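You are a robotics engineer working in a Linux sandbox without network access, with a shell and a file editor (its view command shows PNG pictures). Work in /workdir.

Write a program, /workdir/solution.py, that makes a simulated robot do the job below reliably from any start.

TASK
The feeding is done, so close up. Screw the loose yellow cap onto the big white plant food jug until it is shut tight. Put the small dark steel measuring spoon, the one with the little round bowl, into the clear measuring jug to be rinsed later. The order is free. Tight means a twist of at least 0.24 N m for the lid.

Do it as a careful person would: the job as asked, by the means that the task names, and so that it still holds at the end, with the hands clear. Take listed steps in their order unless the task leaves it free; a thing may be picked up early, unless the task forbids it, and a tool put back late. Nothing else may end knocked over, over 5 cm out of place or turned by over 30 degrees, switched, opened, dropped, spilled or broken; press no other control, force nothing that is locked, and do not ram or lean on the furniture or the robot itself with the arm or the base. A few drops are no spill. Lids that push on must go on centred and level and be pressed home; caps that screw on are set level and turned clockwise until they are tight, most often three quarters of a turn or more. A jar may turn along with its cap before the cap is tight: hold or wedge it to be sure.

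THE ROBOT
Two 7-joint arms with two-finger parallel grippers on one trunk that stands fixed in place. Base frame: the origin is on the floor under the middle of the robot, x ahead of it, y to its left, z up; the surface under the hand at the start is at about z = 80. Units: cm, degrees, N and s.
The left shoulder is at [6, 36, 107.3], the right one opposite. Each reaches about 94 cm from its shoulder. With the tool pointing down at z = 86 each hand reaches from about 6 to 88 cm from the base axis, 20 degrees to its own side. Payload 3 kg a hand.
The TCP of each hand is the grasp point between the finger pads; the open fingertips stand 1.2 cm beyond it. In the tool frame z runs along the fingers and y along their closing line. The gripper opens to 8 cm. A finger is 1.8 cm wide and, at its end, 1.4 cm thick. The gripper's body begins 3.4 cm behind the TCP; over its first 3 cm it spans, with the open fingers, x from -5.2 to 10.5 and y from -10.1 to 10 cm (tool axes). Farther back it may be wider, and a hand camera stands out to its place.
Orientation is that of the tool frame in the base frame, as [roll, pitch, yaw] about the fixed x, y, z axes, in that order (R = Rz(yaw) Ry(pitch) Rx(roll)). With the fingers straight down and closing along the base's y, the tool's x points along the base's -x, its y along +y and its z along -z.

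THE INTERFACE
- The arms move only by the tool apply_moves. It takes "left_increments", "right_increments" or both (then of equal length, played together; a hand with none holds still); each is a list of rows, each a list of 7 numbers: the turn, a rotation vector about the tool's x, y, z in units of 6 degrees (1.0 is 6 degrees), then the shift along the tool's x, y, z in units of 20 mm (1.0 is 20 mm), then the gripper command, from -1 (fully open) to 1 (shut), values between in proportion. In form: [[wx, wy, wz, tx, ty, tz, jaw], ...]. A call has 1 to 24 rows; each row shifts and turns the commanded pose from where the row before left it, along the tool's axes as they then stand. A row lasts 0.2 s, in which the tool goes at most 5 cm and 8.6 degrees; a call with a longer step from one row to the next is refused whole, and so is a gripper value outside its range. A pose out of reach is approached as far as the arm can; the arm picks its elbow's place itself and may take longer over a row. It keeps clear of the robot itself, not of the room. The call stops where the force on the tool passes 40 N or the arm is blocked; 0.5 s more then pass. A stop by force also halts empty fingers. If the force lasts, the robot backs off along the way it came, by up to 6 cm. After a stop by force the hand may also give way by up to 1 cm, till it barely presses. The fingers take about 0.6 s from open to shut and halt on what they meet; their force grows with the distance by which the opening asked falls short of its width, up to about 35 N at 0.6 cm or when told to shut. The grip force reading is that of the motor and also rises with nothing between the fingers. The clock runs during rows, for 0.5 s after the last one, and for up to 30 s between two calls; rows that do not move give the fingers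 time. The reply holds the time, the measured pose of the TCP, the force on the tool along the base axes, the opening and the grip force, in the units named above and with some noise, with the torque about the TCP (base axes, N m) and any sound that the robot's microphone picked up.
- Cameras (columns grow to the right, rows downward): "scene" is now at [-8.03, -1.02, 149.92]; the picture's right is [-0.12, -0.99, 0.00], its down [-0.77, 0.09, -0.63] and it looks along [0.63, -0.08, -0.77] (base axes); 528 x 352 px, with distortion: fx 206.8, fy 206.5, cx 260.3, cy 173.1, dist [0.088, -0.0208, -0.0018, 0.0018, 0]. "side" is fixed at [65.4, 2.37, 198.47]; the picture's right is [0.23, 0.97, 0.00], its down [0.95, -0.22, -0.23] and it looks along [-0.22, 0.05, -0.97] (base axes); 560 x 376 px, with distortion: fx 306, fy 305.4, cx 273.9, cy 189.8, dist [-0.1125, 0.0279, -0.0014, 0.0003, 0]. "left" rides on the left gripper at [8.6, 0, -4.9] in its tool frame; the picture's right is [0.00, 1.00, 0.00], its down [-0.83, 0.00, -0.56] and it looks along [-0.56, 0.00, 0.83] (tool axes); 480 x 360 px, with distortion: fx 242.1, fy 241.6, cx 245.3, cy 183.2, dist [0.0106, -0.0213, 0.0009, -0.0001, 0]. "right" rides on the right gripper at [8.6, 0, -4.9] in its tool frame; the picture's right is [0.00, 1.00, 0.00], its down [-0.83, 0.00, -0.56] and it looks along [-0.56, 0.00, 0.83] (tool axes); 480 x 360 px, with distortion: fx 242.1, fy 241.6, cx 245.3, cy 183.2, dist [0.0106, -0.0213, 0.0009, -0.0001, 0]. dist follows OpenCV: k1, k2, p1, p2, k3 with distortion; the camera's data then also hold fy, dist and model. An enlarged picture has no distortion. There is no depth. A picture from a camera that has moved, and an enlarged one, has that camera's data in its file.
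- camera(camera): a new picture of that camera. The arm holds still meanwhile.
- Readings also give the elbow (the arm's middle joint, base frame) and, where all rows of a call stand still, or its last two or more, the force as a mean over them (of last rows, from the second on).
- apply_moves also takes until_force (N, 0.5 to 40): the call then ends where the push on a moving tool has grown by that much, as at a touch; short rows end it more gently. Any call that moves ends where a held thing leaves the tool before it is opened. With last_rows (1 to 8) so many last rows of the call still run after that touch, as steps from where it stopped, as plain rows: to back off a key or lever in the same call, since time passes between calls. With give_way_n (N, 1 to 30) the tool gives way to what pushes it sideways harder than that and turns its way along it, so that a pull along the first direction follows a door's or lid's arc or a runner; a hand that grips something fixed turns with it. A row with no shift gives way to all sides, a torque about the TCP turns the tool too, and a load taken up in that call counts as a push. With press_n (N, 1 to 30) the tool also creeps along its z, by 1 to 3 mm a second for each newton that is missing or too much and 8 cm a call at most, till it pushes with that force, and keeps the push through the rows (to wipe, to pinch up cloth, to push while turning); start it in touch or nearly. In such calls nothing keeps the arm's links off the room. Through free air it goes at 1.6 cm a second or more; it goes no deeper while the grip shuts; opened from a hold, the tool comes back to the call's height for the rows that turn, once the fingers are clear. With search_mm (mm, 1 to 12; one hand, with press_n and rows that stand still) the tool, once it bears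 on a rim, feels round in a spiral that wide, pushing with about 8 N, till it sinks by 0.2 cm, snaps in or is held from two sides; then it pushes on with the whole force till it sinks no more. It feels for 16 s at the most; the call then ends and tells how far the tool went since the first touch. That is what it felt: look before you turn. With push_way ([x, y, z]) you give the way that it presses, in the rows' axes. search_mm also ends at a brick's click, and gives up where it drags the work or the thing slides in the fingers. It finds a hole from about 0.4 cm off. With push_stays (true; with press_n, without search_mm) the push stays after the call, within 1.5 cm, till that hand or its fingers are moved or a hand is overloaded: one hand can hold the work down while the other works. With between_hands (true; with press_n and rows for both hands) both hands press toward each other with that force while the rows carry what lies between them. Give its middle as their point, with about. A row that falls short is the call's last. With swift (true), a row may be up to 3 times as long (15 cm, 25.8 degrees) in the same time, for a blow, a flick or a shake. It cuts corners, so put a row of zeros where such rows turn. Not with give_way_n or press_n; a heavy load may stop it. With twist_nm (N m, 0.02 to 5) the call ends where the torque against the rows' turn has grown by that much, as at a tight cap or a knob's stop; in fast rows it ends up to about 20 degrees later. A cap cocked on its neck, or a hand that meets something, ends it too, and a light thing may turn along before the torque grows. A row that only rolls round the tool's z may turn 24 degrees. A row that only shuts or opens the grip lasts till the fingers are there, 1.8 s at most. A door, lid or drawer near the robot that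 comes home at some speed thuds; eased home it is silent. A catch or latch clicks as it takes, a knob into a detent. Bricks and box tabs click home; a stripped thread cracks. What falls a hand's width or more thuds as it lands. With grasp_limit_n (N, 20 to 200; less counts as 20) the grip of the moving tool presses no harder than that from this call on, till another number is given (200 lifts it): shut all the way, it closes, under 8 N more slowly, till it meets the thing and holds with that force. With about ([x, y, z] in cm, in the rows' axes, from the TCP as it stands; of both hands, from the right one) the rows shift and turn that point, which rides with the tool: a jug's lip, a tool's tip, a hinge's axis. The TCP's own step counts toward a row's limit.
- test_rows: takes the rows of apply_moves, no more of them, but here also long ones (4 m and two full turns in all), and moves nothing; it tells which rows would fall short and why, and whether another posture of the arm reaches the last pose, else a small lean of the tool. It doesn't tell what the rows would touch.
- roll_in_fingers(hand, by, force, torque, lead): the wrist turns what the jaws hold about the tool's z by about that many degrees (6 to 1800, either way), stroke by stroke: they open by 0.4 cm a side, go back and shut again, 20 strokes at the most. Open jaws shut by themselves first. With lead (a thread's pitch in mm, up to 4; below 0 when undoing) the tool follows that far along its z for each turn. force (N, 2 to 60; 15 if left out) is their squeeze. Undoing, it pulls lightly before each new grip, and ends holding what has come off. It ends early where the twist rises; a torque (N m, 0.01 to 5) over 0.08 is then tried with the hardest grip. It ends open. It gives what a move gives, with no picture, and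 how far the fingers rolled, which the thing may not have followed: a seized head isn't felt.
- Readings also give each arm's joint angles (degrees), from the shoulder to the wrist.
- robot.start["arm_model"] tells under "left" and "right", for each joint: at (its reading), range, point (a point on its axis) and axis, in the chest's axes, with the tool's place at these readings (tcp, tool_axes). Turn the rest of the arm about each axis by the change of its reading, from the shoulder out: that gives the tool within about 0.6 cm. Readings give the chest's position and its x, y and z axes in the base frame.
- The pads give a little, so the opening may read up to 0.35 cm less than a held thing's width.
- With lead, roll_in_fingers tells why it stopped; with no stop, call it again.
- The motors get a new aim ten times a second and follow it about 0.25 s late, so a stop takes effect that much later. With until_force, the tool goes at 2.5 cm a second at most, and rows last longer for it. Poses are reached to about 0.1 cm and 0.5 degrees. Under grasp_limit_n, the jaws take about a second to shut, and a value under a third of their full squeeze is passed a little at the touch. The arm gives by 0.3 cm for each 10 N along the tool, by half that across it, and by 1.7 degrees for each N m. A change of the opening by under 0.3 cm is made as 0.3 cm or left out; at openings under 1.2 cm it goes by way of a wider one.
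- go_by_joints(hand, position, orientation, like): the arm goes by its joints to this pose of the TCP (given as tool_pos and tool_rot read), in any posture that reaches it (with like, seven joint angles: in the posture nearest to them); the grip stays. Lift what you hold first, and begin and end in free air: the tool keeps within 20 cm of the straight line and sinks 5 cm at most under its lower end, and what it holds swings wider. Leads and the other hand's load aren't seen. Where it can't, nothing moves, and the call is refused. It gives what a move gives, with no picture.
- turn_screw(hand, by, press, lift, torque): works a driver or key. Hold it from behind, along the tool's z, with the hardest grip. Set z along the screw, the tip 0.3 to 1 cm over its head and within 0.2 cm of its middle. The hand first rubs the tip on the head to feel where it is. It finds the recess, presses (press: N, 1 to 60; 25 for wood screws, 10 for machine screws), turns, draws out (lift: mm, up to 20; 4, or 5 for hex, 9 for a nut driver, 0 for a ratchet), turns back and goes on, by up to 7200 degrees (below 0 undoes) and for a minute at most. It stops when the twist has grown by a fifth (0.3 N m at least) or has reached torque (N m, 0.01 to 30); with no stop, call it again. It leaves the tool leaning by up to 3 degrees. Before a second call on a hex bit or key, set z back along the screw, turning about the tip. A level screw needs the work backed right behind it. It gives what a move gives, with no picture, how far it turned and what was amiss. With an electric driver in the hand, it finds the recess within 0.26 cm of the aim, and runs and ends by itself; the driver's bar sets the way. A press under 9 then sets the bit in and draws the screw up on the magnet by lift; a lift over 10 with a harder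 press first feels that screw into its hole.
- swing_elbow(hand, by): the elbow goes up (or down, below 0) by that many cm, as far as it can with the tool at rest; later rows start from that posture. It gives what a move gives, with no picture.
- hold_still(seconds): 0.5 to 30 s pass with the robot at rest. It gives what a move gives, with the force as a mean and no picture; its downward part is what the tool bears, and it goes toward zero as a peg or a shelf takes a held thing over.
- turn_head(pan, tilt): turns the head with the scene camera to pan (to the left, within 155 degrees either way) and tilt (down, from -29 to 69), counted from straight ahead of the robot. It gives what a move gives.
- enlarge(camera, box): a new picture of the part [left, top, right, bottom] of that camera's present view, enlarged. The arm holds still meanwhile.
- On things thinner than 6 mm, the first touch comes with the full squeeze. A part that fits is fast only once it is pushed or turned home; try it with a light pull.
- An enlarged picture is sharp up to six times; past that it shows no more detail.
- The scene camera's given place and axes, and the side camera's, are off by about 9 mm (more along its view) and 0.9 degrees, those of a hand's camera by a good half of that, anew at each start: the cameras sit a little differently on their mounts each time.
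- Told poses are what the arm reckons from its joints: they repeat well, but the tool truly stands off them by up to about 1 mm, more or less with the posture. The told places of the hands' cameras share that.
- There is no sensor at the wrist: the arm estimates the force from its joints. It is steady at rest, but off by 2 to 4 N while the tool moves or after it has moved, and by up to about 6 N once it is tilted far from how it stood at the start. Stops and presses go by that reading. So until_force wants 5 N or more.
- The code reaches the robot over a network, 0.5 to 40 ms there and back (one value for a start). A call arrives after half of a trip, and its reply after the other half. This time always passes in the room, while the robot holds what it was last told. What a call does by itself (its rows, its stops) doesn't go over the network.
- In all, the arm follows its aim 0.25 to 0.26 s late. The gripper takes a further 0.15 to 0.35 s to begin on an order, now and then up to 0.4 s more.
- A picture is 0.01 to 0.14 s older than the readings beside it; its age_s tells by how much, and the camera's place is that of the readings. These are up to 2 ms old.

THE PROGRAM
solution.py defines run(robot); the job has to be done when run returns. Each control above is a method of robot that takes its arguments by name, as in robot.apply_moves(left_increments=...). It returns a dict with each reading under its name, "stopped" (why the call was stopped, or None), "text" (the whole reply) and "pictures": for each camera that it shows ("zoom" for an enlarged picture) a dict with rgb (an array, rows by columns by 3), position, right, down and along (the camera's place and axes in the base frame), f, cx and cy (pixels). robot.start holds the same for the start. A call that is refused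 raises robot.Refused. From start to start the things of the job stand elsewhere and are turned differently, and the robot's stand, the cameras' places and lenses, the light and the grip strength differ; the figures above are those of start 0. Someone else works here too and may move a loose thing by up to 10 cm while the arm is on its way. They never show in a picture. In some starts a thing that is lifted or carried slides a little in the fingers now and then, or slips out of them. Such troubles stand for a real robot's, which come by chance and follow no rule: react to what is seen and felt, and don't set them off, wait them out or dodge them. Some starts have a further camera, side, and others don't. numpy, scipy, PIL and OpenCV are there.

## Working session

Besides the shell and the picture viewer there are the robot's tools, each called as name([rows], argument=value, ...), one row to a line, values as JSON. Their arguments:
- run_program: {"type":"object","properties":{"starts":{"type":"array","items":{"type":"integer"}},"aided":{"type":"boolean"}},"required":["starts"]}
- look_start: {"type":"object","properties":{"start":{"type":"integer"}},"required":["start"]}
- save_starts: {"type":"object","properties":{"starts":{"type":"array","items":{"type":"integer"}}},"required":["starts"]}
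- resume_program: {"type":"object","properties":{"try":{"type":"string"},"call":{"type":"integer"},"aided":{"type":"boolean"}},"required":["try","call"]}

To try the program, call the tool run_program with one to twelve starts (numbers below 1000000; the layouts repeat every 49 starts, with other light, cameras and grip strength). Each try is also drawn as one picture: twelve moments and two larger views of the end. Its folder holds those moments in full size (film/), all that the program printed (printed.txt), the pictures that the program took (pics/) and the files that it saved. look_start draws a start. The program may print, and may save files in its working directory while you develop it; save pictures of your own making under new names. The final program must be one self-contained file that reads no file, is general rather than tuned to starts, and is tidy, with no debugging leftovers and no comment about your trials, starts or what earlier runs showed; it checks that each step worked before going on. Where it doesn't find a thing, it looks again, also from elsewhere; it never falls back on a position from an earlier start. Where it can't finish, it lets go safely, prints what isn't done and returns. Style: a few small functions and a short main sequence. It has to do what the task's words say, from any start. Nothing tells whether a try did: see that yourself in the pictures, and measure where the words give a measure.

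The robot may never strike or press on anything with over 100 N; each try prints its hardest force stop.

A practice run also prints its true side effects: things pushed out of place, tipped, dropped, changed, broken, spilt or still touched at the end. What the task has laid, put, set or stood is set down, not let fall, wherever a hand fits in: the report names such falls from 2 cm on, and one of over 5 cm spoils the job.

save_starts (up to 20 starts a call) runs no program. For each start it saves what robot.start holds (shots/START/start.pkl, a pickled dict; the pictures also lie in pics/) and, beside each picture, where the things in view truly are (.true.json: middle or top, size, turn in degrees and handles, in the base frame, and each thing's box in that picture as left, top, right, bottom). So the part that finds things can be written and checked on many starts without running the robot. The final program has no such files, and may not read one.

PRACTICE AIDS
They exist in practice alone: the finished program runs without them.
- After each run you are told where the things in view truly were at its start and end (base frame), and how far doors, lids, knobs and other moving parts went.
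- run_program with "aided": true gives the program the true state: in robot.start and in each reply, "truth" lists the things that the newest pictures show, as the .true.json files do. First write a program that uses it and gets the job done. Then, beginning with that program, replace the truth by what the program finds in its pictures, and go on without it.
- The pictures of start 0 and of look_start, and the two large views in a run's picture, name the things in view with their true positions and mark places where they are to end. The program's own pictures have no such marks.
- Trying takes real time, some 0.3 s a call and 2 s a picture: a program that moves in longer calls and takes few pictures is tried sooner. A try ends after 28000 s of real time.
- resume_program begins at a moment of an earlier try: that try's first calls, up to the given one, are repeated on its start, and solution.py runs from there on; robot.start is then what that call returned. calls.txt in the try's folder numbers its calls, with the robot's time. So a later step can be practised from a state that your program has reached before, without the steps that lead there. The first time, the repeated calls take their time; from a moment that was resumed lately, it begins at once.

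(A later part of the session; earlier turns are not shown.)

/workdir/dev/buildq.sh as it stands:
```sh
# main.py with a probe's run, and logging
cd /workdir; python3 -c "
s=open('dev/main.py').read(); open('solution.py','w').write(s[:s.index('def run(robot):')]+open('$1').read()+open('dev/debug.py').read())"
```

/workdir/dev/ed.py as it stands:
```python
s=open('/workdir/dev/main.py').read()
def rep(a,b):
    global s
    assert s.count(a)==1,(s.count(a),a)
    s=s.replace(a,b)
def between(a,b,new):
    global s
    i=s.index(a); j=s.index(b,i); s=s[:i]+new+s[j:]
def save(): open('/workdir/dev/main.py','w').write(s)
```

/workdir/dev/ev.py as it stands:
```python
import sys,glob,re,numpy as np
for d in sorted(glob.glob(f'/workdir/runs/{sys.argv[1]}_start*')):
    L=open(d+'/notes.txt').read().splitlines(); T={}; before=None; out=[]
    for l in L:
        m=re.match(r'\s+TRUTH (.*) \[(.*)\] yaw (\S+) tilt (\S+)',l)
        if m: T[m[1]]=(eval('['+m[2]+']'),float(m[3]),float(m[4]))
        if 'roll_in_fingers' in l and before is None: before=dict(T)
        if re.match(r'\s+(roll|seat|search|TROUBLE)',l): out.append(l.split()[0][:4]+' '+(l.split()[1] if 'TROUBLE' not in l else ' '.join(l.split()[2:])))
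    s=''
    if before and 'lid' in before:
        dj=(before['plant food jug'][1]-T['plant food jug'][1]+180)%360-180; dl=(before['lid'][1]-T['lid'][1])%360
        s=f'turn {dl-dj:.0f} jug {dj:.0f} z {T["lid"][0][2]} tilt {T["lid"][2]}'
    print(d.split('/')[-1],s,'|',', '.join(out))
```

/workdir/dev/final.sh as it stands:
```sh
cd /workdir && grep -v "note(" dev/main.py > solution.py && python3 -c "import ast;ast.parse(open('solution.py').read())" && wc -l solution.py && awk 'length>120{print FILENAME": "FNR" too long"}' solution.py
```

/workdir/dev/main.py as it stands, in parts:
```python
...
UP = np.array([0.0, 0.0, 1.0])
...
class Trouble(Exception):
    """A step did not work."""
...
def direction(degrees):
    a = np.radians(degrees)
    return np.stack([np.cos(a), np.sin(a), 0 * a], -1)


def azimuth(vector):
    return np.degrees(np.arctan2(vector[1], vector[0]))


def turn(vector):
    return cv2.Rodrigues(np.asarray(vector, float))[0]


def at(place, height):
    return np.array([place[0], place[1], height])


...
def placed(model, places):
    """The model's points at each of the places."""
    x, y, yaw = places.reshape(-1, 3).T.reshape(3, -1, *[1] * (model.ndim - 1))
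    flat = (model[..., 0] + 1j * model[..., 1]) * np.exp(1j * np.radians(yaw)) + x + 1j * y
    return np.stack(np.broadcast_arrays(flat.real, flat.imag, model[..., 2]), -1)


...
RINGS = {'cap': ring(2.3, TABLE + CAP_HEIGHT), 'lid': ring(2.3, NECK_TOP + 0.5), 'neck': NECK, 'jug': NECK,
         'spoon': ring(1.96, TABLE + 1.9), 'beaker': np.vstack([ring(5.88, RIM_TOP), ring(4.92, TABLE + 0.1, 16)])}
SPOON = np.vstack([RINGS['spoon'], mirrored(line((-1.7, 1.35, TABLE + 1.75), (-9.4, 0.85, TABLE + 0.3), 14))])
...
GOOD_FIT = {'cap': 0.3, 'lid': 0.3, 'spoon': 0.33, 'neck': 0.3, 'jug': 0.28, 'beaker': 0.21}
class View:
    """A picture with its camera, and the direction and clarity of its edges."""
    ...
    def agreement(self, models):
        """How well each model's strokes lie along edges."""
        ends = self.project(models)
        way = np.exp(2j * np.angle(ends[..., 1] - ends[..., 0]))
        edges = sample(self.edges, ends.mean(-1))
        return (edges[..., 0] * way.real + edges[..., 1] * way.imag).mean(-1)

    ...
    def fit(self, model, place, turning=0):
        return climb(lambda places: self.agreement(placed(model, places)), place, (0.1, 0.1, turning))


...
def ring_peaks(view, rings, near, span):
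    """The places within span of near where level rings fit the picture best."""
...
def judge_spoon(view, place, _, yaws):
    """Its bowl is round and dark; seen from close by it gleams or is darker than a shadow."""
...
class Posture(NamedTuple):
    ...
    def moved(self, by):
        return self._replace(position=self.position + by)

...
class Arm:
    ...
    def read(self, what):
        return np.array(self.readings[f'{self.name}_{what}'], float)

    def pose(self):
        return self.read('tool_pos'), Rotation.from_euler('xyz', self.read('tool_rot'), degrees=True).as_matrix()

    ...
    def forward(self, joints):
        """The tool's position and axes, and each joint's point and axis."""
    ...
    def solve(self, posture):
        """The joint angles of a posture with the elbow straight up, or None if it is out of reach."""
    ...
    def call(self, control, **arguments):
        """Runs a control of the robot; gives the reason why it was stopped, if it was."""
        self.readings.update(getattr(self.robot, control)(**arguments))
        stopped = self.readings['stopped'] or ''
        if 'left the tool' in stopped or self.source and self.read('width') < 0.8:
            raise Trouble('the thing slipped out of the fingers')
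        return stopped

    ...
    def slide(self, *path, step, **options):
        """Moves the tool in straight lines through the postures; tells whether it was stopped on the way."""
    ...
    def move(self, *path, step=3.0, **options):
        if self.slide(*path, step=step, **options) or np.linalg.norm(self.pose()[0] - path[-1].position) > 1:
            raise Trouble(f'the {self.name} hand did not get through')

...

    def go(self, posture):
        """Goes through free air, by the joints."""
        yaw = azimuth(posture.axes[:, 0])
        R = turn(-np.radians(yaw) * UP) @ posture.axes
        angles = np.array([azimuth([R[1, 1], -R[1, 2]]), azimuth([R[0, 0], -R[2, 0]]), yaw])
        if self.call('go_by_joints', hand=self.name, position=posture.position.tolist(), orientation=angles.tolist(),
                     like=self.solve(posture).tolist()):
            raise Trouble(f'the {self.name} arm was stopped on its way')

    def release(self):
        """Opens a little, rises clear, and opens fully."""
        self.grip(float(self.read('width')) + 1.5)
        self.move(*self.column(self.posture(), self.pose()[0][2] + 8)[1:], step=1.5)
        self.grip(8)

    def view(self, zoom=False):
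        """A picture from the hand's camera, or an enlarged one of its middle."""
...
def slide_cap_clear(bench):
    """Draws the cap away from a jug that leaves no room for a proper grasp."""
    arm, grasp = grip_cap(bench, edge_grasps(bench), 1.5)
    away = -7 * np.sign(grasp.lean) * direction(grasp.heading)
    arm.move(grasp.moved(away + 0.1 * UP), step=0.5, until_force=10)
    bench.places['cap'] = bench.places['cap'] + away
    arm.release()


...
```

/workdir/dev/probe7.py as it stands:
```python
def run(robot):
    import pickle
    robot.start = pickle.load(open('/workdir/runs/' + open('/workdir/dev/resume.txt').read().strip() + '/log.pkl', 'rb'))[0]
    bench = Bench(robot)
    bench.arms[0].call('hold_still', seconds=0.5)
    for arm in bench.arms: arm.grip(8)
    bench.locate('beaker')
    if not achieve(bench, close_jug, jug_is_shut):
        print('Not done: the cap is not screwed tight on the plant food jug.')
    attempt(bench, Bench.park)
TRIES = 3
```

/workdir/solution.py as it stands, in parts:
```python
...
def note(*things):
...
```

View /workdir/dev/a.png

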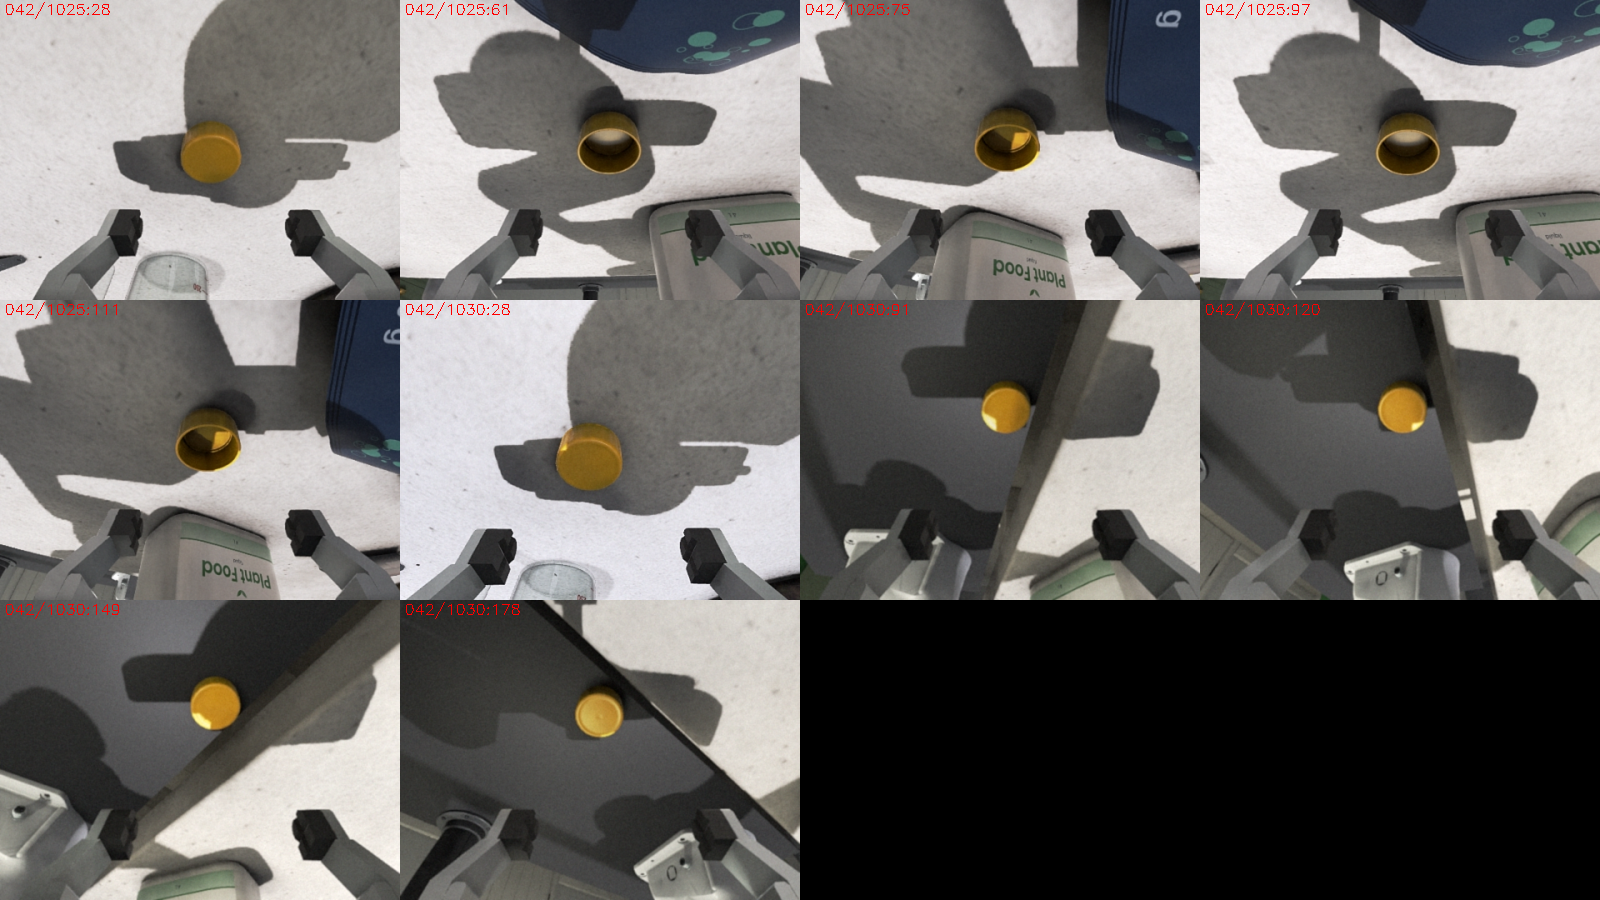

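```bash
cd /workdir/dev; cp main.py main_v5.py; python3 - <<'E'
from ed import *
between('''    def go(self, posture):
''','''    def release(self):''','''    def swing(self, joints):
        tcp, tool = self.forward(joints)[:2]
        yaw = azimuth(tool[:, 0])
        R = turn(-np.radians(yaw) * UP) @ tool
        angles = np.array([azimuth([R[1, 1], -R[1, 2]]), azimuth([R[0, 0], -R[2, 0]]), yaw])
        if self.call('go_by_joints', hand=self.name, position=tcp.tolist(), orientation=angles.tolist(),
                     like=joints.tolist()):
            raise Trouble(f'the {self.name} arm was stopped on its way')

    def go(self, posture):
        """Goes through free air, by the joints; in two halves if the robot finds no way in one."""
        goal = self.solve(posture)
        try:
            self.swing(goal)
        except self.robot.Refused:
            self.swing((self.read('joint angles') + goal) / 2)
            self.swing(goal)

''')
rep('''    away = -7 * np.sign(grasp.lean) * direction(grasp.heading)
    arm.move(grasp.moved(away + 0.1 * UP), step=0.5, until_force=10)
    bench.places['cap'] = bench.places['cap'] + away
    arm.release()
''','''    away = -np.sign(grasp.lean) * direction(grasp.heading)
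    arm.slide(grasp.moved(7 * away + 0.1 * UP), step=0.5, until_force=10)
    bench.places['cap'] = at(arm.pose()[0], 0)
    arm.release()
''')
save()
E
grep -n "TROUBLE close_jug dropped" -A6 ../runs/042_start1032/notes.txt | grep -o "^[0-9]*-[0-9]* [a-z_]* [a-z<_]*" | tail -4; grep -n "TROUBLE close_jug dropped" -A7 ../runs/042_start1025/notes.txt | grep -o "^[0-9]*-[0-9]* [a-z_]* [a-z<_]*" | tail -4; echo 042_start1032 > resume.txt; sh buildq.sh dev/probe7.py
```

```text
114-73 apply_moves slide<move
115-74 apply_moves grip<release<let_go
116-75 go_by_joints go<_dropping<cross<park
117-76 go_by_joints go<_dropping<cross<travel
135-85 apply_moves grip<release<let_go
136-86 go_by_joints go<_dropping<cross<travel
137-87 camera view<hand_views<locate<cap_is_on_jug<close_jug
138-  
```

resume_program(try="042_start1032", call=74, aided=true)

```text
start 1032: the program ran to its end; ended at 290 s after 66 calls; force stops 0; side effects: feed jug/cap was dropped, not set down; picture: runs/043_start1032/film.png
truly, at the start (base frame, cm): plant food jug middle [27.0, -0.5, 93.4], turned 169.0 degrees; measuring spoon middle [76.0, 10.6, 80.4], turned -25.0 degrees; measuring jug middle [57.1, 26.5, 87.3], turned -90.0 degrees; grow bag rim middle [37.9, 63.6, 99.3]
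truly, at the end (base frame, cm): plant food jug middle [27.0, -0.5, 93.4], turned 168.0 degrees; measuring spoon middle [76.0, 10.6, 80.4], turned -25.0 degrees; measuring jug middle [57.1, 26.5, 87.3], turned -90.0 degrees; grow bag rim middle [37.9, 63.6, 99.3]
```

```bash
cd /workdir; grep -B1 -A6 "REFUSED" runs/043_start1032/notes.txt | sed 's/go_by_joints REFUSED it found no way there; nothing moved/REF/; s/\([0-9]\.[0-9]\)[0-9]\{3,\}/\1/g' | cut -c1-170 | head -24; python3 dev/ev.py 043; echo 042_start1025 > dev/resume.txt
```

```text
    TRUTH lid [33.0, 35.2, 105.4] yaw 38.0 tilt 180
35 REF {'hand': 'right', 'position': [40.0, 9.9, 118.9], 'orientation': [174.6, -89.9, 95.3], 'like': [43.5, -12.7, -0.8, 137.1, 117.3, 55.9, 46.9]}call<swing<go<cross<ha
36 go_by_joints swing<go<cross<hand_over t=195.2 right [31.55, 27.32, 115.53] [132.1, -27.9, -157.5] w=4.64 F=[-2.0, 0.6, -1.0] T=[0.15, -0.27, 0.06]  
    TRUTH lid [31.2, 27.7, 115.2] yaw -8.0 tilt 126
37 go_by_joints swing<go<cross<hand_over t=197.4 right [39.97, 9.92, 119.01] [31.6, -89.9, -121.6] w=4.64 F=[-3.7, 2.0, -1.1] T=[0.03, -0.03, 0.03]  
    TRUTH lid [40.0, 10.5, 119.0] yaw 179.0 tilt 90
38 go_by_joints swing<go<cross<hand_over t=200.3 left [40.03, 20.05, 119.02] [-89.9, 0.1, 179.8] w=8.0 F=[-2.5, 1.5, -2.0] T=[-0.46, -0.15, 0.2]  
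39 apply_moves slide<move t=202.8 left [39.97, 10.94, 119.01] [-90.0, 0.1, -179.9] w=8.0 F=[-1.4, 0.1, -1.4] T=[-0.22, -0.19, 0.17]  
043_start1032 turn 266 jug 0 z 106.1 tilt 0.0 | seat -0.23, roll 246.00
```

resume_program(try="042_start1025", call=85, aided=true)

```text
start 1025: the program ran to its end; ended at 371 s after 79 calls; force stops 0; side effects: feed jug/cap was dropped, not set down; picture: runs/044_start1025/film.png
truly, at the start (base frame, cm): plant food jug middle [43.0, -23.4, 93.4], turned 97.0 degrees; measuring spoon middle [76.0, 0.6, 80.4], turned -25.0 degrees; measuring jug middle [57.1, 16.5, 87.3], turned -90.0 degrees
truly, at the end (base frame, cm): plant food jug middle [43.0, -23.4, 93.4], turned 95.0 degrees; measuring spoon middle [76.0, 0.6, 80.4], turned -25.0 degrees; measuring jug middle [57.1, 16.5, 87.3], turned -90.0 degrees; grow bag rim middle [37.9, 53.6, 99.3]; lid middle [43.0, -23.4, 106.1], turned 154.0 degrees
close_jug: the hand met something above the cap
```

```bash
cd /workdir; grep -B1 -A6 "REFUSED" runs/044_start1025/notes.txt | sed 's/go_by_joints REFUSED it found no way there; nothing moved/REF/; s/\([0-9]\.[0-9]\)[0-9]\{3,\}/\1/g' | cut -c1-170 | head -24; python3 dev/ev.py 044
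```

```text
    TRUTH lid [58.0, -9.2, 105.5] yaw -168.0 tilt 180
47 REF {'hand': 'right', 'position': [55.9, -10.0, 118.9], 'orientation': [179.9, -79.9, 90.0], 'like': [13.5, -4.7, -4.8, 125.5, 85.3, 77.2, 60.4]}call<swing<go<cross<ha
48 go_by_joints swing<go<cross<hand_over t=271.6 right [53.3, -7.72, 109.4] [146.4, 24.4, -118.1] w=4.71 F=[0.3, -0.6, -0.2] T=[0.18, 0.14, 0.05]  
    TRUTH lid [53.0, -7.6, 108.9] yaw 43.0 tilt 145
49 go_by_joints swing<go<cross<hand_over t=275.7 right [56.01, -10.05, 119.0] [179.2, -79.9, 90.8] w=4.71 F=[-3.2, 1.4, -2.7] T=[0.37, 0.13, -0.47]  
    TRUTH lid [55.9, -9.5, 119.1] yaw -179.0 tilt 90
50 go_by_joints swing<go<cross<hand_over t=279.8 left [56.05, -0.05, 119.01] [-90.1, 0.2, 179.9] w=8.0 F=[-2.8, -3.6, 0.8] T=[0.38, 0.11, 0.2]  
51 apply_moves slide<move t=282.1 left [56.05, -8.92, 118.99] [-90.1, 0.1, 179.9] w=8.0 F=[-3.1, -2.1, -0.9] T=[0.17, 0.25, 0.09]  
044_start1025 turn 264 jug 2 z 106.1 tilt 0.0 | TROU the hand met something above the cap, seat 1.70, sear 0.17, roll 256.00
```

```bash
cd /workdir; cp dev/main.py dev/main_v6.py; sh dev/final.sh; grep -c "note(\|pickle\|_RNG\|open(" solution.py; python3 - <<'E'
import ast,re
s=open('/workdir/solution.py').read(); t=ast.parse(s)
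names=[n.name for n in ast.walk(t) if isinstance(n,(ast.FunctionDef,ast.ClassDef))]+[x.id for n in t.body if isinstance(n,ast.Assign) for g in n.targets for x in ast.walk(g) if isinstance(x,ast.Name)]
print('unused:',[n for n in names if len(re.findall(r'\b'+n+r'\b',s))<2])
E
```

```text
848 solution.py
0
unused: ['run']
```

run_program(starts=[1033,1034,1035,1036,1037,1038,1039,1040,1041,1042,1043,1044])

```text
start 1033: the program ran to its end; ended at 192 s after 82 calls; force stops 0; side effects: none; picture: runs/045_start1033/film.png
truly, at the start (base frame, cm): plant food jug middle [46.6, -20.9, 93.4], turned -10.0 degrees; measuring spoon middle [76.0, -14.4, 80.4], turned -25.0 degrees; measuring jug middle [57.1, 1.5, 87.3], turned -90.0 degrees
truly, at the end (base frame, cm): plant food jug middle [46.6, -20.9, 93.4], turned -11.0 degrees; measuring spoon middle [57.3, 3.9, 84.2], turned -84.0 degrees; measuring jug middle [57.1, 1.5, 87.3], turned -90.0 degrees; grow bag rim middle [37.9, 38.6, 99.3]; lid middle [46.6, -20.9, 106.1], turned 2.0 degrees

start 1034: the program ran to its end; ended at 183 s after 81 calls; force stops 0; side effects: none; picture: runs/045_start1034/film.png
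truly, at the start (base frame, cm): plant food jug middle [39.6, -8.2, 93.4], turned -147.0 degrees; measuring spoon middle [76.0, 5.6, 80.4], turned -25.0 degrees; measuring jug middle [57.1, 21.5, 87.3], turned -90.0 degrees
truly, at the end (base frame, cm): plant food jug middle [39.5, -8.1, 93.4], turned -148.0 degrees; measuring spoon middle [56.5, 24.6, 85.1], turned -64.0 degrees; measuring jug middle [57.1, 21.6, 87.3], turned -90.0 degrees; grow bag rim middle [37.9, 58.6, 99.3]

start 1035: the program ran to its end; ended at 234 s after 107 calls; force stops 0; side effects: none; picture: runs/045_start1035/film.png
truly, at the start (base frame, cm): plant food jug middle [30.5, -6.3, 93.4], turned -68.0 degrees; measuring spoon middle [76.0, 5.6, 80.4], turned -25.0 degrees; measuring jug middle [57.1, 21.5, 87.3], turned -90.0 degrees
truly, at the end (base frame, cm): plant food jug middle [30.5, -6.3, 93.4], turned -72.0 degrees; measuring spoon middle [56.7, 24.6, 85.0], turned -64.0 degrees; measuring jug middle [57.1, 21.6, 87.3], turned -90.0 degrees; grow bag rim middle [37.9, 58.6, 99.3]
put_spoon_in_beaker: the thing slipped out of the fingers

start 1036: the program ran to its end; ended at 189 s after 79 calls; force stops 0; side effects: none; picture: runs/045_start1036/film.png
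truly, at the start (base frame, cm): plant food jug middle [43.2, 0.3, 93.4], turned -27.0 degrees; measuring spoon middle [76.0, 10.6, 80.4], turned -25.0 degrees; measuring jug middle [57.1, 26.5, 87.3], turned -90.0 degrees
truly, at the end (base frame, cm): plant food jug middle [43.1, 0.2, 93.4], turned -29.0 degrees; measuring spoon middle [56.6, 29.5, 85.0], turned -66.0 degrees; measuring jug middle [57.1, 26.6, 87.3], turned -90.0 degrees; grow bag rim middle [37.9, 63.6, 99.3]

start 1037: the program ran to its end; ended at 185 s after 80 calls; force stops 0; side effects: none; picture: runs/045_start1037/film.png
truly, at the start (base frame, cm): plant food jug middle [50.1, -25.9, 93.4], turned -174.0 degrees; measuring spoon middle [81.0, -19.4, 80.4], turned -25.0 degrees; measuring jug middle [62.1, -3.5, 87.3], turned -90.0 degrees; grow bag rim middle [42.9, 33.6, 99.3]
truly, at the end (base frame, cm): plant food jug middle [50.1, -25.9, 93.4], turned -176.0 degrees; measuring spoon middle [62.8, -1.8, 84.6], turned -167.0 degrees; measuring jug middle [62.1, -3.5, 87.3], turned -90.0 degrees; grow bag rim middle [42.9, 33.6, 99.3]; lid middle [50.1, -25.9, 106.1], turned 17.0 degrees

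start 1038: the program ran to its end; ended at 228 s after 103 calls; force stops 0; side effects: none; picture: runs/045_start1038/film.png
truly, at the start (base frame, cm): plant food jug middle [37.7, -34.3, 93.4], turned 168.0 degrees; measuring spoon middle [76.0, 0.6, 80.4], turned -25.0 degrees; measuring jug middle [57.1, 16.5, 87.3], turned -90.0 degrees; sack top middle [95.4, -29.5, 113.2]; pouch top middle [76.9, -15.7, 92.7]
truly, at the end (base frame, cm): plant food jug middle [37.7, -34.4, 93.4], turned 166.0 degrees; measuring spoon middle [56.6, 19.7, 85.1], turned -64.0 degrees; measuring jug middle [57.1, 16.6, 87.3], turned -90.0 degrees; lid middle [37.7, -34.4, 106.1], turned -40.0 degrees; grow bag rim middle [37.9, 53.6, 99.3]
close_jug: the thing slipped out of the fingers

start 1039: the program ran to its end; ended at 325 s after 156 calls; force stops 0; side effects: bark crumb tipped; bark crumb was pushed out of place; picture: runs/045_start1039/film.png
truly, at the start (base frame, cm): plant food jug middle [42.1, -8.8, 93.4], turned 151.0 degrees; measuring spoon middle [76.0, 5.6, 80.4], turned -25.0 degrees; measuring jug middle [57.1, 21.5, 87.3], turned -90.0 degrees; sack top middle [95.4, -24.5, 113.2]; pouch top middle [76.9, -10.8, 92.7]
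truly, at the end (base frame, cm): plant food jug middle [42.2, -8.8, 93.4], turned 150.0 degrees; measuring spoon middle [56.9, 23.9, 84.5], turned -65.0 degrees; measuring jug middle [57.1, 21.5, 87.3], turned -90.0 degrees; grow bag rim middle [37.9, 58.6, 99.3]
put_spoon_in_beaker: the spoon is not where it was
put_spoon_in_beaker: the thing slipped out of the fingers
put_spoon_in_beaker: the spoon is not where it was
put_spoon_in_beaker: the thing slipped out of the fingers

start 1040: the program ran to its end; ended at 182 s after 81 calls; force stops 0; side effects: none; picture: runs/045_start1040/film.png
truly, at the start (base frame, cm): plant food jug middle [36.4, -15.8, 93.4], turned 156.0 degrees; measuring spoon middle [81.0, 0.6, 80.4], turned -25.0 degrees; measuring jug middle [62.1, 16.5, 87.3], turned -90.0 degrees
truly, at the end (base frame, cm): plant food jug middle [36.3, -15.8, 93.4], turned 153.0 degrees; measuring spoon middle [62.4, 19.8, 84.8], turned -78.0 degrees; measuring jug middle [62.1, 16.6, 87.3], turned -90.0 degrees; grow bag rim middle [42.9, 53.6, 99.3]; lid middle [36.3, -15.8, 106.1], turned -9.0 degrees

start 1041: the program ran to its end; ended at 227 s after 102 calls; force stops 0; side effects: none; picture: runs/045_start1041/film.png
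truly, at the start (base frame, cm): plant food jug middle [34.6, -24.9, 93.4], turned -70.0 degrees; measuring spoon middle [76.0, 5.6, 80.4], turned -25.0 degrees; measuring jug middle [57.1, 21.5, 87.3], turned -90.0 degrees
truly, at the end (base frame, cm): plant food jug middle [34.5, -24.8, 93.4], turned -73.0 degrees; measuring spoon middle [56.6, 24.6, 85.0], turned -66.0 degrees; measuring jug middle [57.1, 21.6, 87.3], turned -90.0 degrees; grow bag rim middle [37.9, 58.6, 99.3]; lid middle [34.5, -24.8, 106.1], turned -59.0 degrees
close_jug: the thing slipped out of the fingers

start 1042: the program ran to its end; ended at 181 s after 81 calls; force stops 0; side effects: none; picture: runs/045_start1042/film.png
truly, at the start (base frame, cm): plant food jug middle [38.3, -29.1, 93.4], turned -127.0 degrees; measuring spoon middle [76.0, 0.6, 80.4], turned -25.0 degrees; measuring jug middle [57.1, 16.5, 87.3], turned -90.0 degrees
truly, at the end (base frame, cm): plant food jug middle [38.3, -29.1, 93.4], turned -129.0 degrees; measuring spoon middle [56.7, 19.7, 85.0], turned -63.0 degrees; measuring jug middle [57.1, 16.6, 87.3], turned -90.0 degrees; lid middle [38.3, -29.1, 106.1], turned -37.0 degrees; grow bag rim middle [37.9, 53.6, 99.3]

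start 1043: the program ran to its end; ended at 181 s after 81 calls; force stops 0; side effects: none; picture: runs/045_start1043/film.png
truly, at the start (base frame, cm): plant food jug middle [36.2, -9.3, 93.4], turned 111.0 degrees; measuring spoon middle [76.0, 5.6, 80.4], turned -25.0 degrees; measuring jug middle [57.1, 21.5, 87.3], turned -90.0 degrees; pouch top middle [76.9, -10.8, 92.7]
truly, at the end (base frame, cm): plant food jug middle [36.2, -9.3, 93.4], turned 109.0 degrees; measuring spoon middle [57.3, 25.1, 85.1], turned -78.0 degrees; measuring jug middle [57.1, 21.6, 87.3], turned -90.0 degrees; grow bag rim middle [37.9, 58.6, 99.3]

start 1044: the program ran to its end; ended at 277 s after 120 calls; force stops 0; side effects: myco pouch was pushed out of place; picture: runs/045_start1044/film.png
truly, at the start (base frame, cm): plant food jug middle [51.9, -6.0, 93.4], turned 64.0 degrees; measuring spoon middle [81.0, 10.6, 80.4], turned -25.0 degrees; measuring jug middle [62.1, 26.5, 87.3], turned -90.0 degrees; pouch top middle [81.9, -5.8, 92.7]
truly, at the end (base frame, cm): plant food jug middle [51.9, -6.0, 93.4], turned 62.0 degrees; measuring spoon middle [62.4, 30.0, 84.9], turned -80.0 degrees; measuring jug middle [62.1, 26.6, 87.3], turned -90.0 degrees; grow bag rim middle [42.9, 63.6, 99.3]
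put_spoon_in_beaker: the hand met something above the spoon
put_spoon_in_beaker: the hand met something above the spoon
```

```bash
cd /workdir; cat > dev/pics.py <<'E'
import sys,glob,cv2,numpy as np,os
# pics.py cols width run/start:first-last
cols,W=int(sys.argv[1]),int(sys.argv[2]); ims=[]
for a in sys.argv[3:]:
    r,ns=a.split(':'); lo,hi=map(int,ns.split('-'))
    for f in sorted(glob.glob(f'/workdir/runs/{r.replace("/","_start")}/pics/*.png')):
        n=os.path.basename(f)[:-4]
        if lo<=int(n[:3])<=hi and 'scene' not in n:
            im=cv2.imread(f); H=W*3//4; s=min(W/im.shape[1],H/im.shape[0]); im=cv2.resize(im,None,fx=s,fy=s,interpolation=cv2.INTER_AREA)
            c=np.zeros((H,W,3),np.uint8); c[:im.shape[0],:im.shape[1]]=im[:H,:W]; cv2.putText(c,n,(4,14),0,.5,(0,0,255),1); ims.append(c)
while len(ims)%cols: ims.append(ims[0]*0)
cv2.imwrite('/workdir/dev/a.png',np.vstack([np.hstack(ims[i:i+cols]) for i in range(0,len(ims),cols)]))
E
python3 dev/pics.py 4 380 045/1044:19-82; sed -n 16,30p runs/045_start1044/calls.txt | tr '\n' ';'
```

```text
16 20.1 s camera;17 20.1 s enlarge;18 23.0 s go_by_joints;19 23.1 s camera;20 25.1 s go_by_joints;21 32.6 s apply_moves;22 32.6 s camera;23 34.1 s apply_moves;24 36.6 s apply_moves;25 37.9 s apply_moves;26 39.6 s apply_moves;27 41.0 s apply_moves;28 42.7 s apply_moves;29 44.8 s go_by_joints;30 44.8 s camera;
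```

View /workdir/dev/a.png

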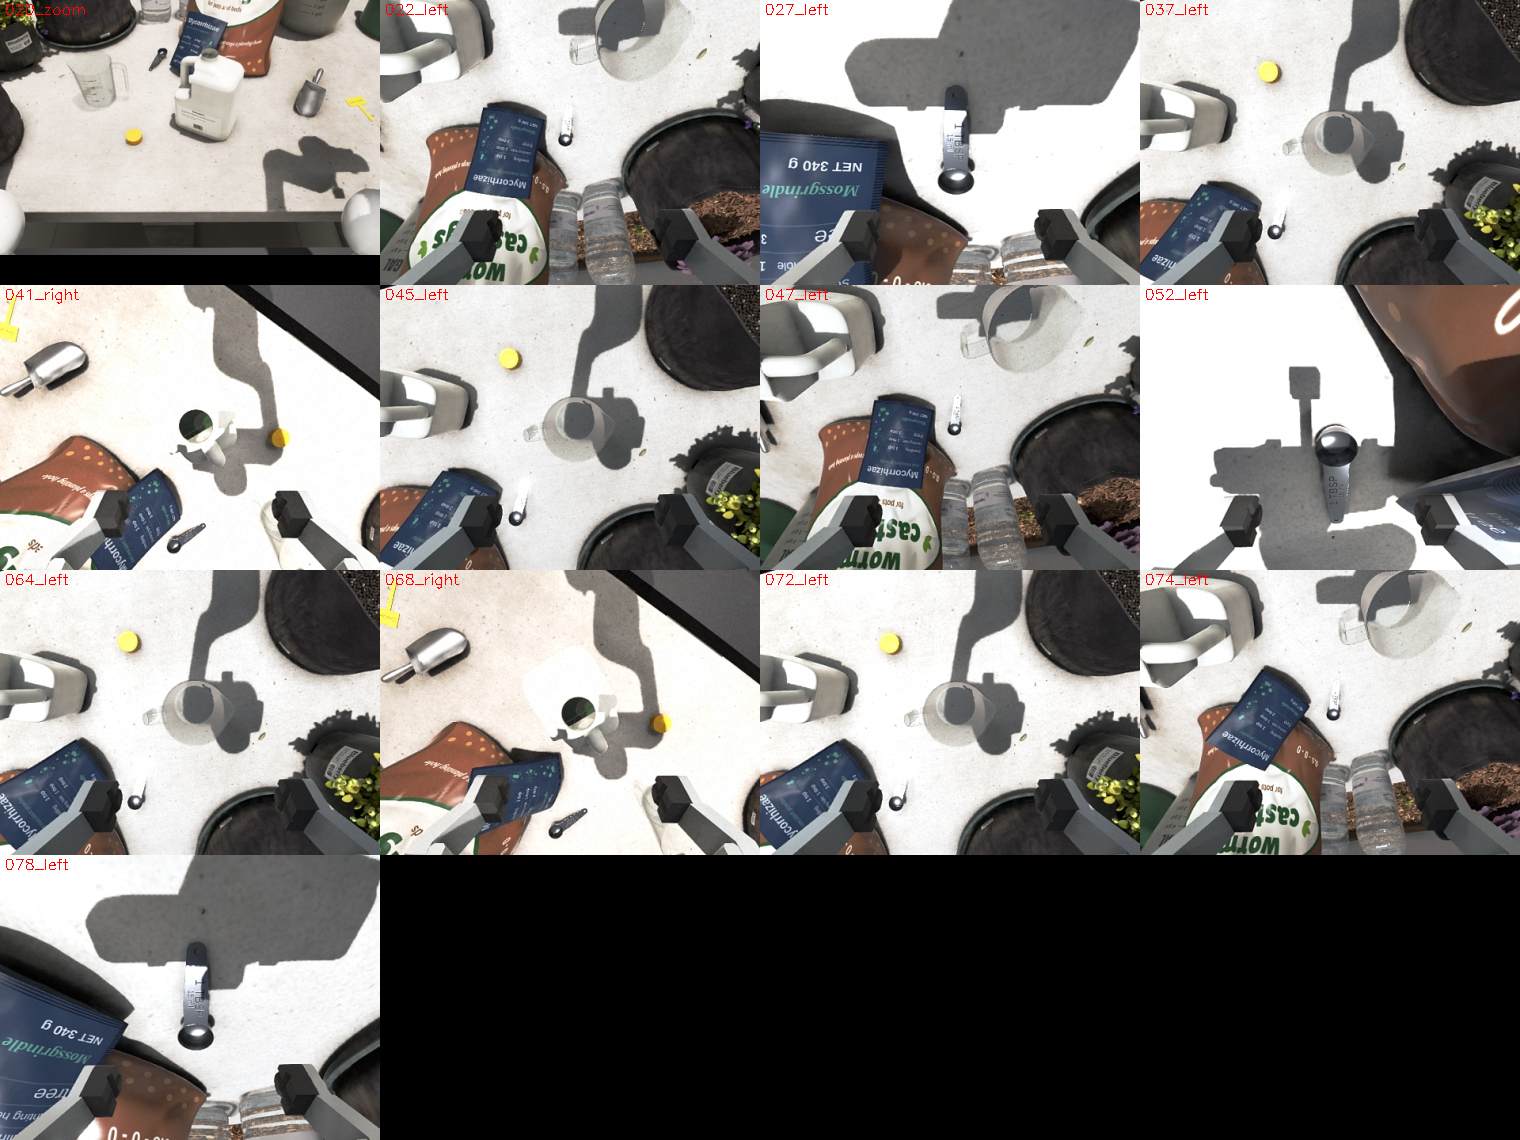

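```bash
cd /workdir; python3 dev/pics.py 5 310 045/1039:19-135; cat > dev/probe9.py <<'E'
def run(robot):
    print('before', robot.start['left_tool_pos'], robot.start['left_force'], robot.start['stopped'])
    for i in range(3):
        r = robot.apply_moves(left_increments=[[0,0,0,-0.026,0,0.148,0.0]]*6, until_force=5)
        print(r['left_tool_pos'], r['left_force'], r['left_wrist_torque'], (r['stopped'] or '')[:40])
E
cp dev/probe9.py solution.py
```

```text
(no output)
```

resume_program(try="045_start1044", call=24)

```text
start 1044: the program ran to its end; ended at 42 s after 3 calls; force stops 0; side effects: none; picture: runs/046_start1044/film.png
truly, at the start (base frame, cm): plant food jug middle [51.9, -6.0, 93.4], turned 64.0 degrees; measuring spoon middle [81.0, 10.6, 80.4], turned -25.0 degrees; measuring jug middle [62.1, 26.5, 87.3], turned -90.0 degrees; pouch top middle [81.9, -5.8, 92.7]
truly, at the end (base frame, cm): plant food jug middle [51.9, -6.0, 93.4], turned 64.0 degrees; measuring spoon middle [81.0, 10.6, 80.4], turned -25.0 degrees; measuring jug middle [62.1, 26.5, 87.3], turned -90.0 degrees; mycorrhizae pouch middle [75.9, -2.2, 85.4], turned -121.0 degrees; pouch top middle [81.9, -5.8, 92.7]; dry leaf middle [72.6, 43.9, 80.2], turned -48.0 degrees; worm castings sack middle [94.3, -17.1, 90.5], turned -125.0 degrees; lid middle [45.0, 15.0, 81.1], turned -90.0 degrees; full water bottle middle [113.3, 13.0, 96.3], turned -87.0 degrees; part-used water bottle middle [115.2, -4.0, 96.3], turned -122.0 degrees; large plant saucer middle [107.5, 42.1, 81.2], turned -90.0 degrees; planted grow bag middle [107.3, 42.2, 96.4], turned -90.0 degrees
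before [77.66, 12.17, 88.01] [-3.0, -0.2, -1.2] stopped in row 10 (left hand): the force on the tool changed by as much as was asked; the commanded pose now lies on the row's line, as far along as the tool got
[78.17, 11.95, 86.27] [-1.2, -2.6, 0.0] [0.4, -0.02, 0.18] 
[78.77, 11.67, 84.6] [-0.6, -1.5, -0.8] [0.2, 0.06, 0.04] 
[79.31, 11.42, 82.88] [1.4, -1.2, 1.0] [0.22, 0.34, 0.03]
```

```bash
cd /workdir; sh dev/final.sh
```

```text
848 solution.py
```

View /workdir/dev/a.png

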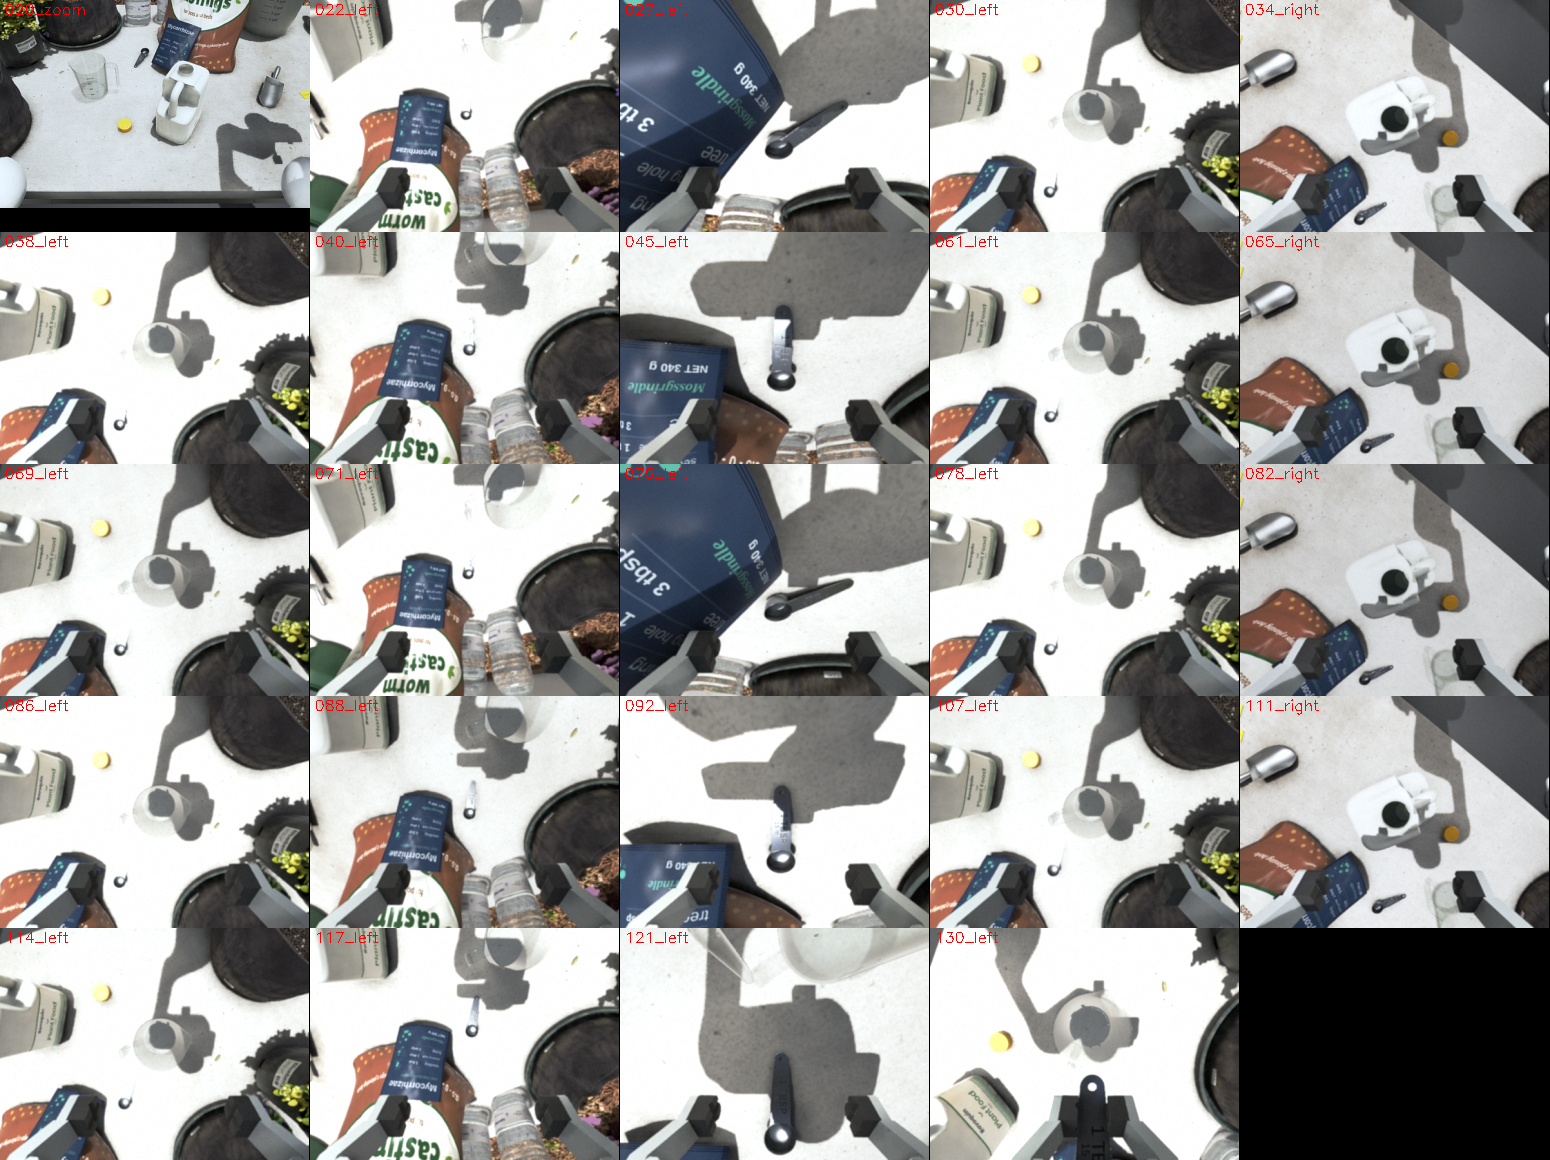

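```bash
cd /workdir; sed -n 33,45p runs/045_start1039/calls.txt | tr '\n' ';'; echo; sed -n 70,108p runs/045_start1039/calls.txt | tr '\n' ';'; printf 'def run(robot):\n    robot.hold_still(seconds=1)\n' > solution.py
```

```text
33 49.6 s camera;34 52.1 s go_by_joints;35 58.8 s apply_moves;36 58.8 s camera;37 60.2 s apply_moves;38 65.5 s apply_moves;39 67.8 s apply_moves;40 69.2 s apply_moves;41 70.7 s apply_moves;42 72.3 s apply_moves;43 73.2 s apply_moves;44 74.3 s apply_moves;45 76.0 s apply_moves;
70 115.4 s go_by_joints;71 115.4 s camera;72 117.2 s go_by_joints;73 124.0 s apply_moves;74 124.0 s camera;75 125.5 s apply_moves;76 130.8 s apply_moves;77 133.3 s apply_moves;78 134.1 s apply_moves;79 135.3 s apply_moves;80 136.8 s apply_moves;81 137.7 s apply_moves;82 139.0 s apply_moves;83 140.7 s apply_moves;84 142.6 s apply_moves;85 143.8 s apply_moves;86 145.5 s go_by_joints;87 145.5 s camera;88 147.3 s go_by_joints;89 149.6 s go_by_joints;90 149.6 s camera;91 152.2 s go_by_joints;92 154.1 s go_by_joints;93 154.1 s camera;94 156.4 s go_by_joints;95 156.4 s camera;96 158.5 s go_by_joints;97 165.3 s apply_moves;98 165.3 s camera;99 166.7 s apply_moves;100 172.0 s apply_moves;101 173.9 s apply_moves;102 174.7 s apply_moves;103 176.0 s apply_moves;104 178.3 s apply_moves;105 180.4 s go_by_joints;106 180.4 s camera;107 184.0 s apply_moves;108 185.3 s apply_moves;
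```

resume_program(try="037_start1000", call=33)

```text
start 1000: the program ran to its end; ended at 56 s after 1 calls; force stops 0; side effects: bark crumb tipped; bark crumb was pushed out of place; picture: runs/047_start1000/film.png
truly, at the start (base frame, cm): plant food jug middle [47.6, -12.0, 93.4], turned 78.0 degrees; measuring spoon middle [76.0, 10.6, 80.4], turned -25.0 degrees; measuring jug middle [57.1, 26.5, 87.3], turned -90.0 degrees
truly, at the end (base frame, cm): plant food jug middle [47.6, -12.0, 93.4], turned 78.0 degrees; measuring spoon middle [72.4, 13.0, 80.4], turned -16.0 degrees; measuring jug middle [57.1, 26.5, 87.3], turned -90.0 degrees; pouch top middle [76.9, -5.8, 92.7]; mycorrhizae pouch middle [70.9, -2.2, 85.4], turned -121.0 degrees; bottle cap middle [108.3, 13.0, 112.1], turned -87.0 degrees; full water bottle middle [108.3, 13.0, 96.3], turned -87.0 degrees; worm castings sack middle [89.3, -17.1, 90.5], turned -125.0 degrees; sack top middle [95.4, -19.5, 113.2]; lid middle [40.0, 15.0, 81.1], turned -90.0 degrees; dry leaf middle [67.6, 43.9, 80.2], turned -48.0 degrees; bottle cap middle [110.2, -4.0, 112.1], turned -122.0 degrees; part-used water bottle middle [110.2, -4.0, 96.3], turned -122.0 degrees
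```

resume_program(try="045_start1039", call=90)

```text
start 1039: the program ran to its end; ended at 151 s after 1 calls; force stops 0; side effects: bark crumb tipped; bark crumb was pushed out of place; picture: runs/048_start1039/film.png
truly, at the start (base frame, cm): plant food jug middle [42.1, -8.8, 93.4], turned 151.0 degrees; measuring spoon middle [76.0, 5.6, 80.4], turned -25.0 degrees; measuring jug middle [57.1, 21.5, 87.3], turned -90.0 degrees; sack top middle [95.4, -24.5, 113.2]; pouch top middle [76.9, -10.8, 92.7]
truly, at the end (base frame, cm): plant food jug middle [42.1, -8.8, 93.4], turned 151.0 degrees; measuring spoon middle [70.7, 9.0, 80.4], turned -32.0 degrees; measuring jug middle [57.1, 21.5, 87.3], turned -90.0 degrees; grow bag rim middle [37.9, 58.6, 99.3]; lid middle [40.0, 10.0, 81.1], turned -90.0 degrees; pouch top middle [76.9, -10.8, 92.7]; mycorrhizae pouch middle [70.9, -7.2, 85.4], turned -121.0 degrees
```

```bash
cd /workdir; sh dev/final.sh
```

```text
848 solution.py
```

```bash
cd /workdir; cat > dev/t52.py <<'E'
import sys,glob,pickle,json; sys.path.insert(0,'dev')
import main; from main import *
from multiprocessing import Pool
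main.note=lambda *a:None
H=SPOON[24:]
def ev(view,c,yaw,span,tag):
    yaws=yaw+np.arange(-15,16,3) if span<=2 else range(0,360,3)
    found=[judge_spoon(view,*view.fit(RINGS['spoon'],p),yaws) for p in ring_peaks(view,RINGS['spoon'],c,span)]
    p,s=max(found,key=lambda x:x[1],default=(None,0))
    if p is None or s<=GOOD_FIT['spoon']: return (tag,span,s,None,None,None)
    a=view.agreement(placed(H.reshape(2,-1,2,3),p))[0]
    return (tag,span,s,(p[2]-yaw+180)%360-180,a.mean(),a.min())
def one(f):
    out=[]
    try: st,L=pickle.load(open(f,'rb'))
    except Exception: return out
    for n,who,k,P,tr,last in L:
        if 'pick_up_spoon' not in who or 'head' in who: continue
        t=[x for x in tr or [] if x['name']=='measuring spoon']
        if not t or t[0]['tilt']>20: continue
        c=np.array(t[0]['centre'])+4.1*direction(t[0]['yaw'])
        out.append(ev(View(list(P.values())[0]),c,t[0]['yaw'],2 if 'approach' in who else 7,f.split('/')[1]+':'+str(n)))
    return out
with Pool(2) as P: R=sum(P.map(one,sorted(glob.glob('runs/02[3-9]*/log.pkl')+glob.glob('runs/03[0-7]*/log.pkl')+glob.glob('runs/040*/log.pkl'))),[])
for n,(c,yaw) in {22:((79.7,3.9),-25),40:((79.7,3.9),-25),71:((78.5,4.5),-25),88:((78.5,4.5),-25),117:((74.2,6.8),-32)}.items():
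    p=json.load(open(f'runs/045_start1039/pics/{n:03d}_left.json')); p['rgb']=cv2.imread(f'runs/045_start1039/pics/{n:03d}_left.png')[...,::-1].copy()
    print(ev(View(p),np.array(c),yaw,7,f'1039:{n}'))
for span in (7,2):
    G=[r for r in R if r[1]==span and r[3] is not None]
    print('span',span,len(G),'missed',sum(r[1]==span and r[3] is None for r in R))
    good=[r for r in G if abs(r[3])<6]
    print(' good mean pct',np.percentile([r[4] for r in good],[0,1,2,5,10,50]).round(2),'min pct',np.percentile([r[5] for r in good],[0,1,2,5,10,50]).round(2))
    print(' bad',[(r[0],round(r[3]),round(float(r[4]),2),round(float(r[5]),2)) for r in G if abs(r[3])>=6])
E
OMP_NUM_THREADS=1 timeout 570 python3 dev/t52.py
```

```text
('1039:22', 7, np.float32(0.41963816), np.float64(49.0), np.float32(0.078733414), np.float32(0.048508704))
('1039:40', 7, np.float32(0.46163017), np.float64(1.125), np.float32(0.19338252), np.float32(0.06135332))
('1039:71', 7, np.float32(0.42329973), np.float64(60.875), np.float32(0.14627397), np.float32(0.08443367))
('1039:88', 7, np.float32(0.510738), np.float64(-5.875), np.float32(0.34967127), np.float32(0.3222201))
('1039:117', 7, np.float32(0.5682679), np.float64(0.625), np.float32(0.4878941), np.float32(0.45351362))
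span 7 122 missed 4
 good mean pct [0.13 0.17 0.19 0.21 0.34 0.5 ] min pct [-0.05  0.02  0.06  0.13  0.25  0.4 ]
 bad [('034_start293:38', 12, 0.24, 0.07)]
span 2 94 missed 5
 good mean pct [0.22 0.23 0.25 0.28 0.3  0.36] min pct [0.12 0.13 0.13 0.16 0.22 0.29]
 bad []
```

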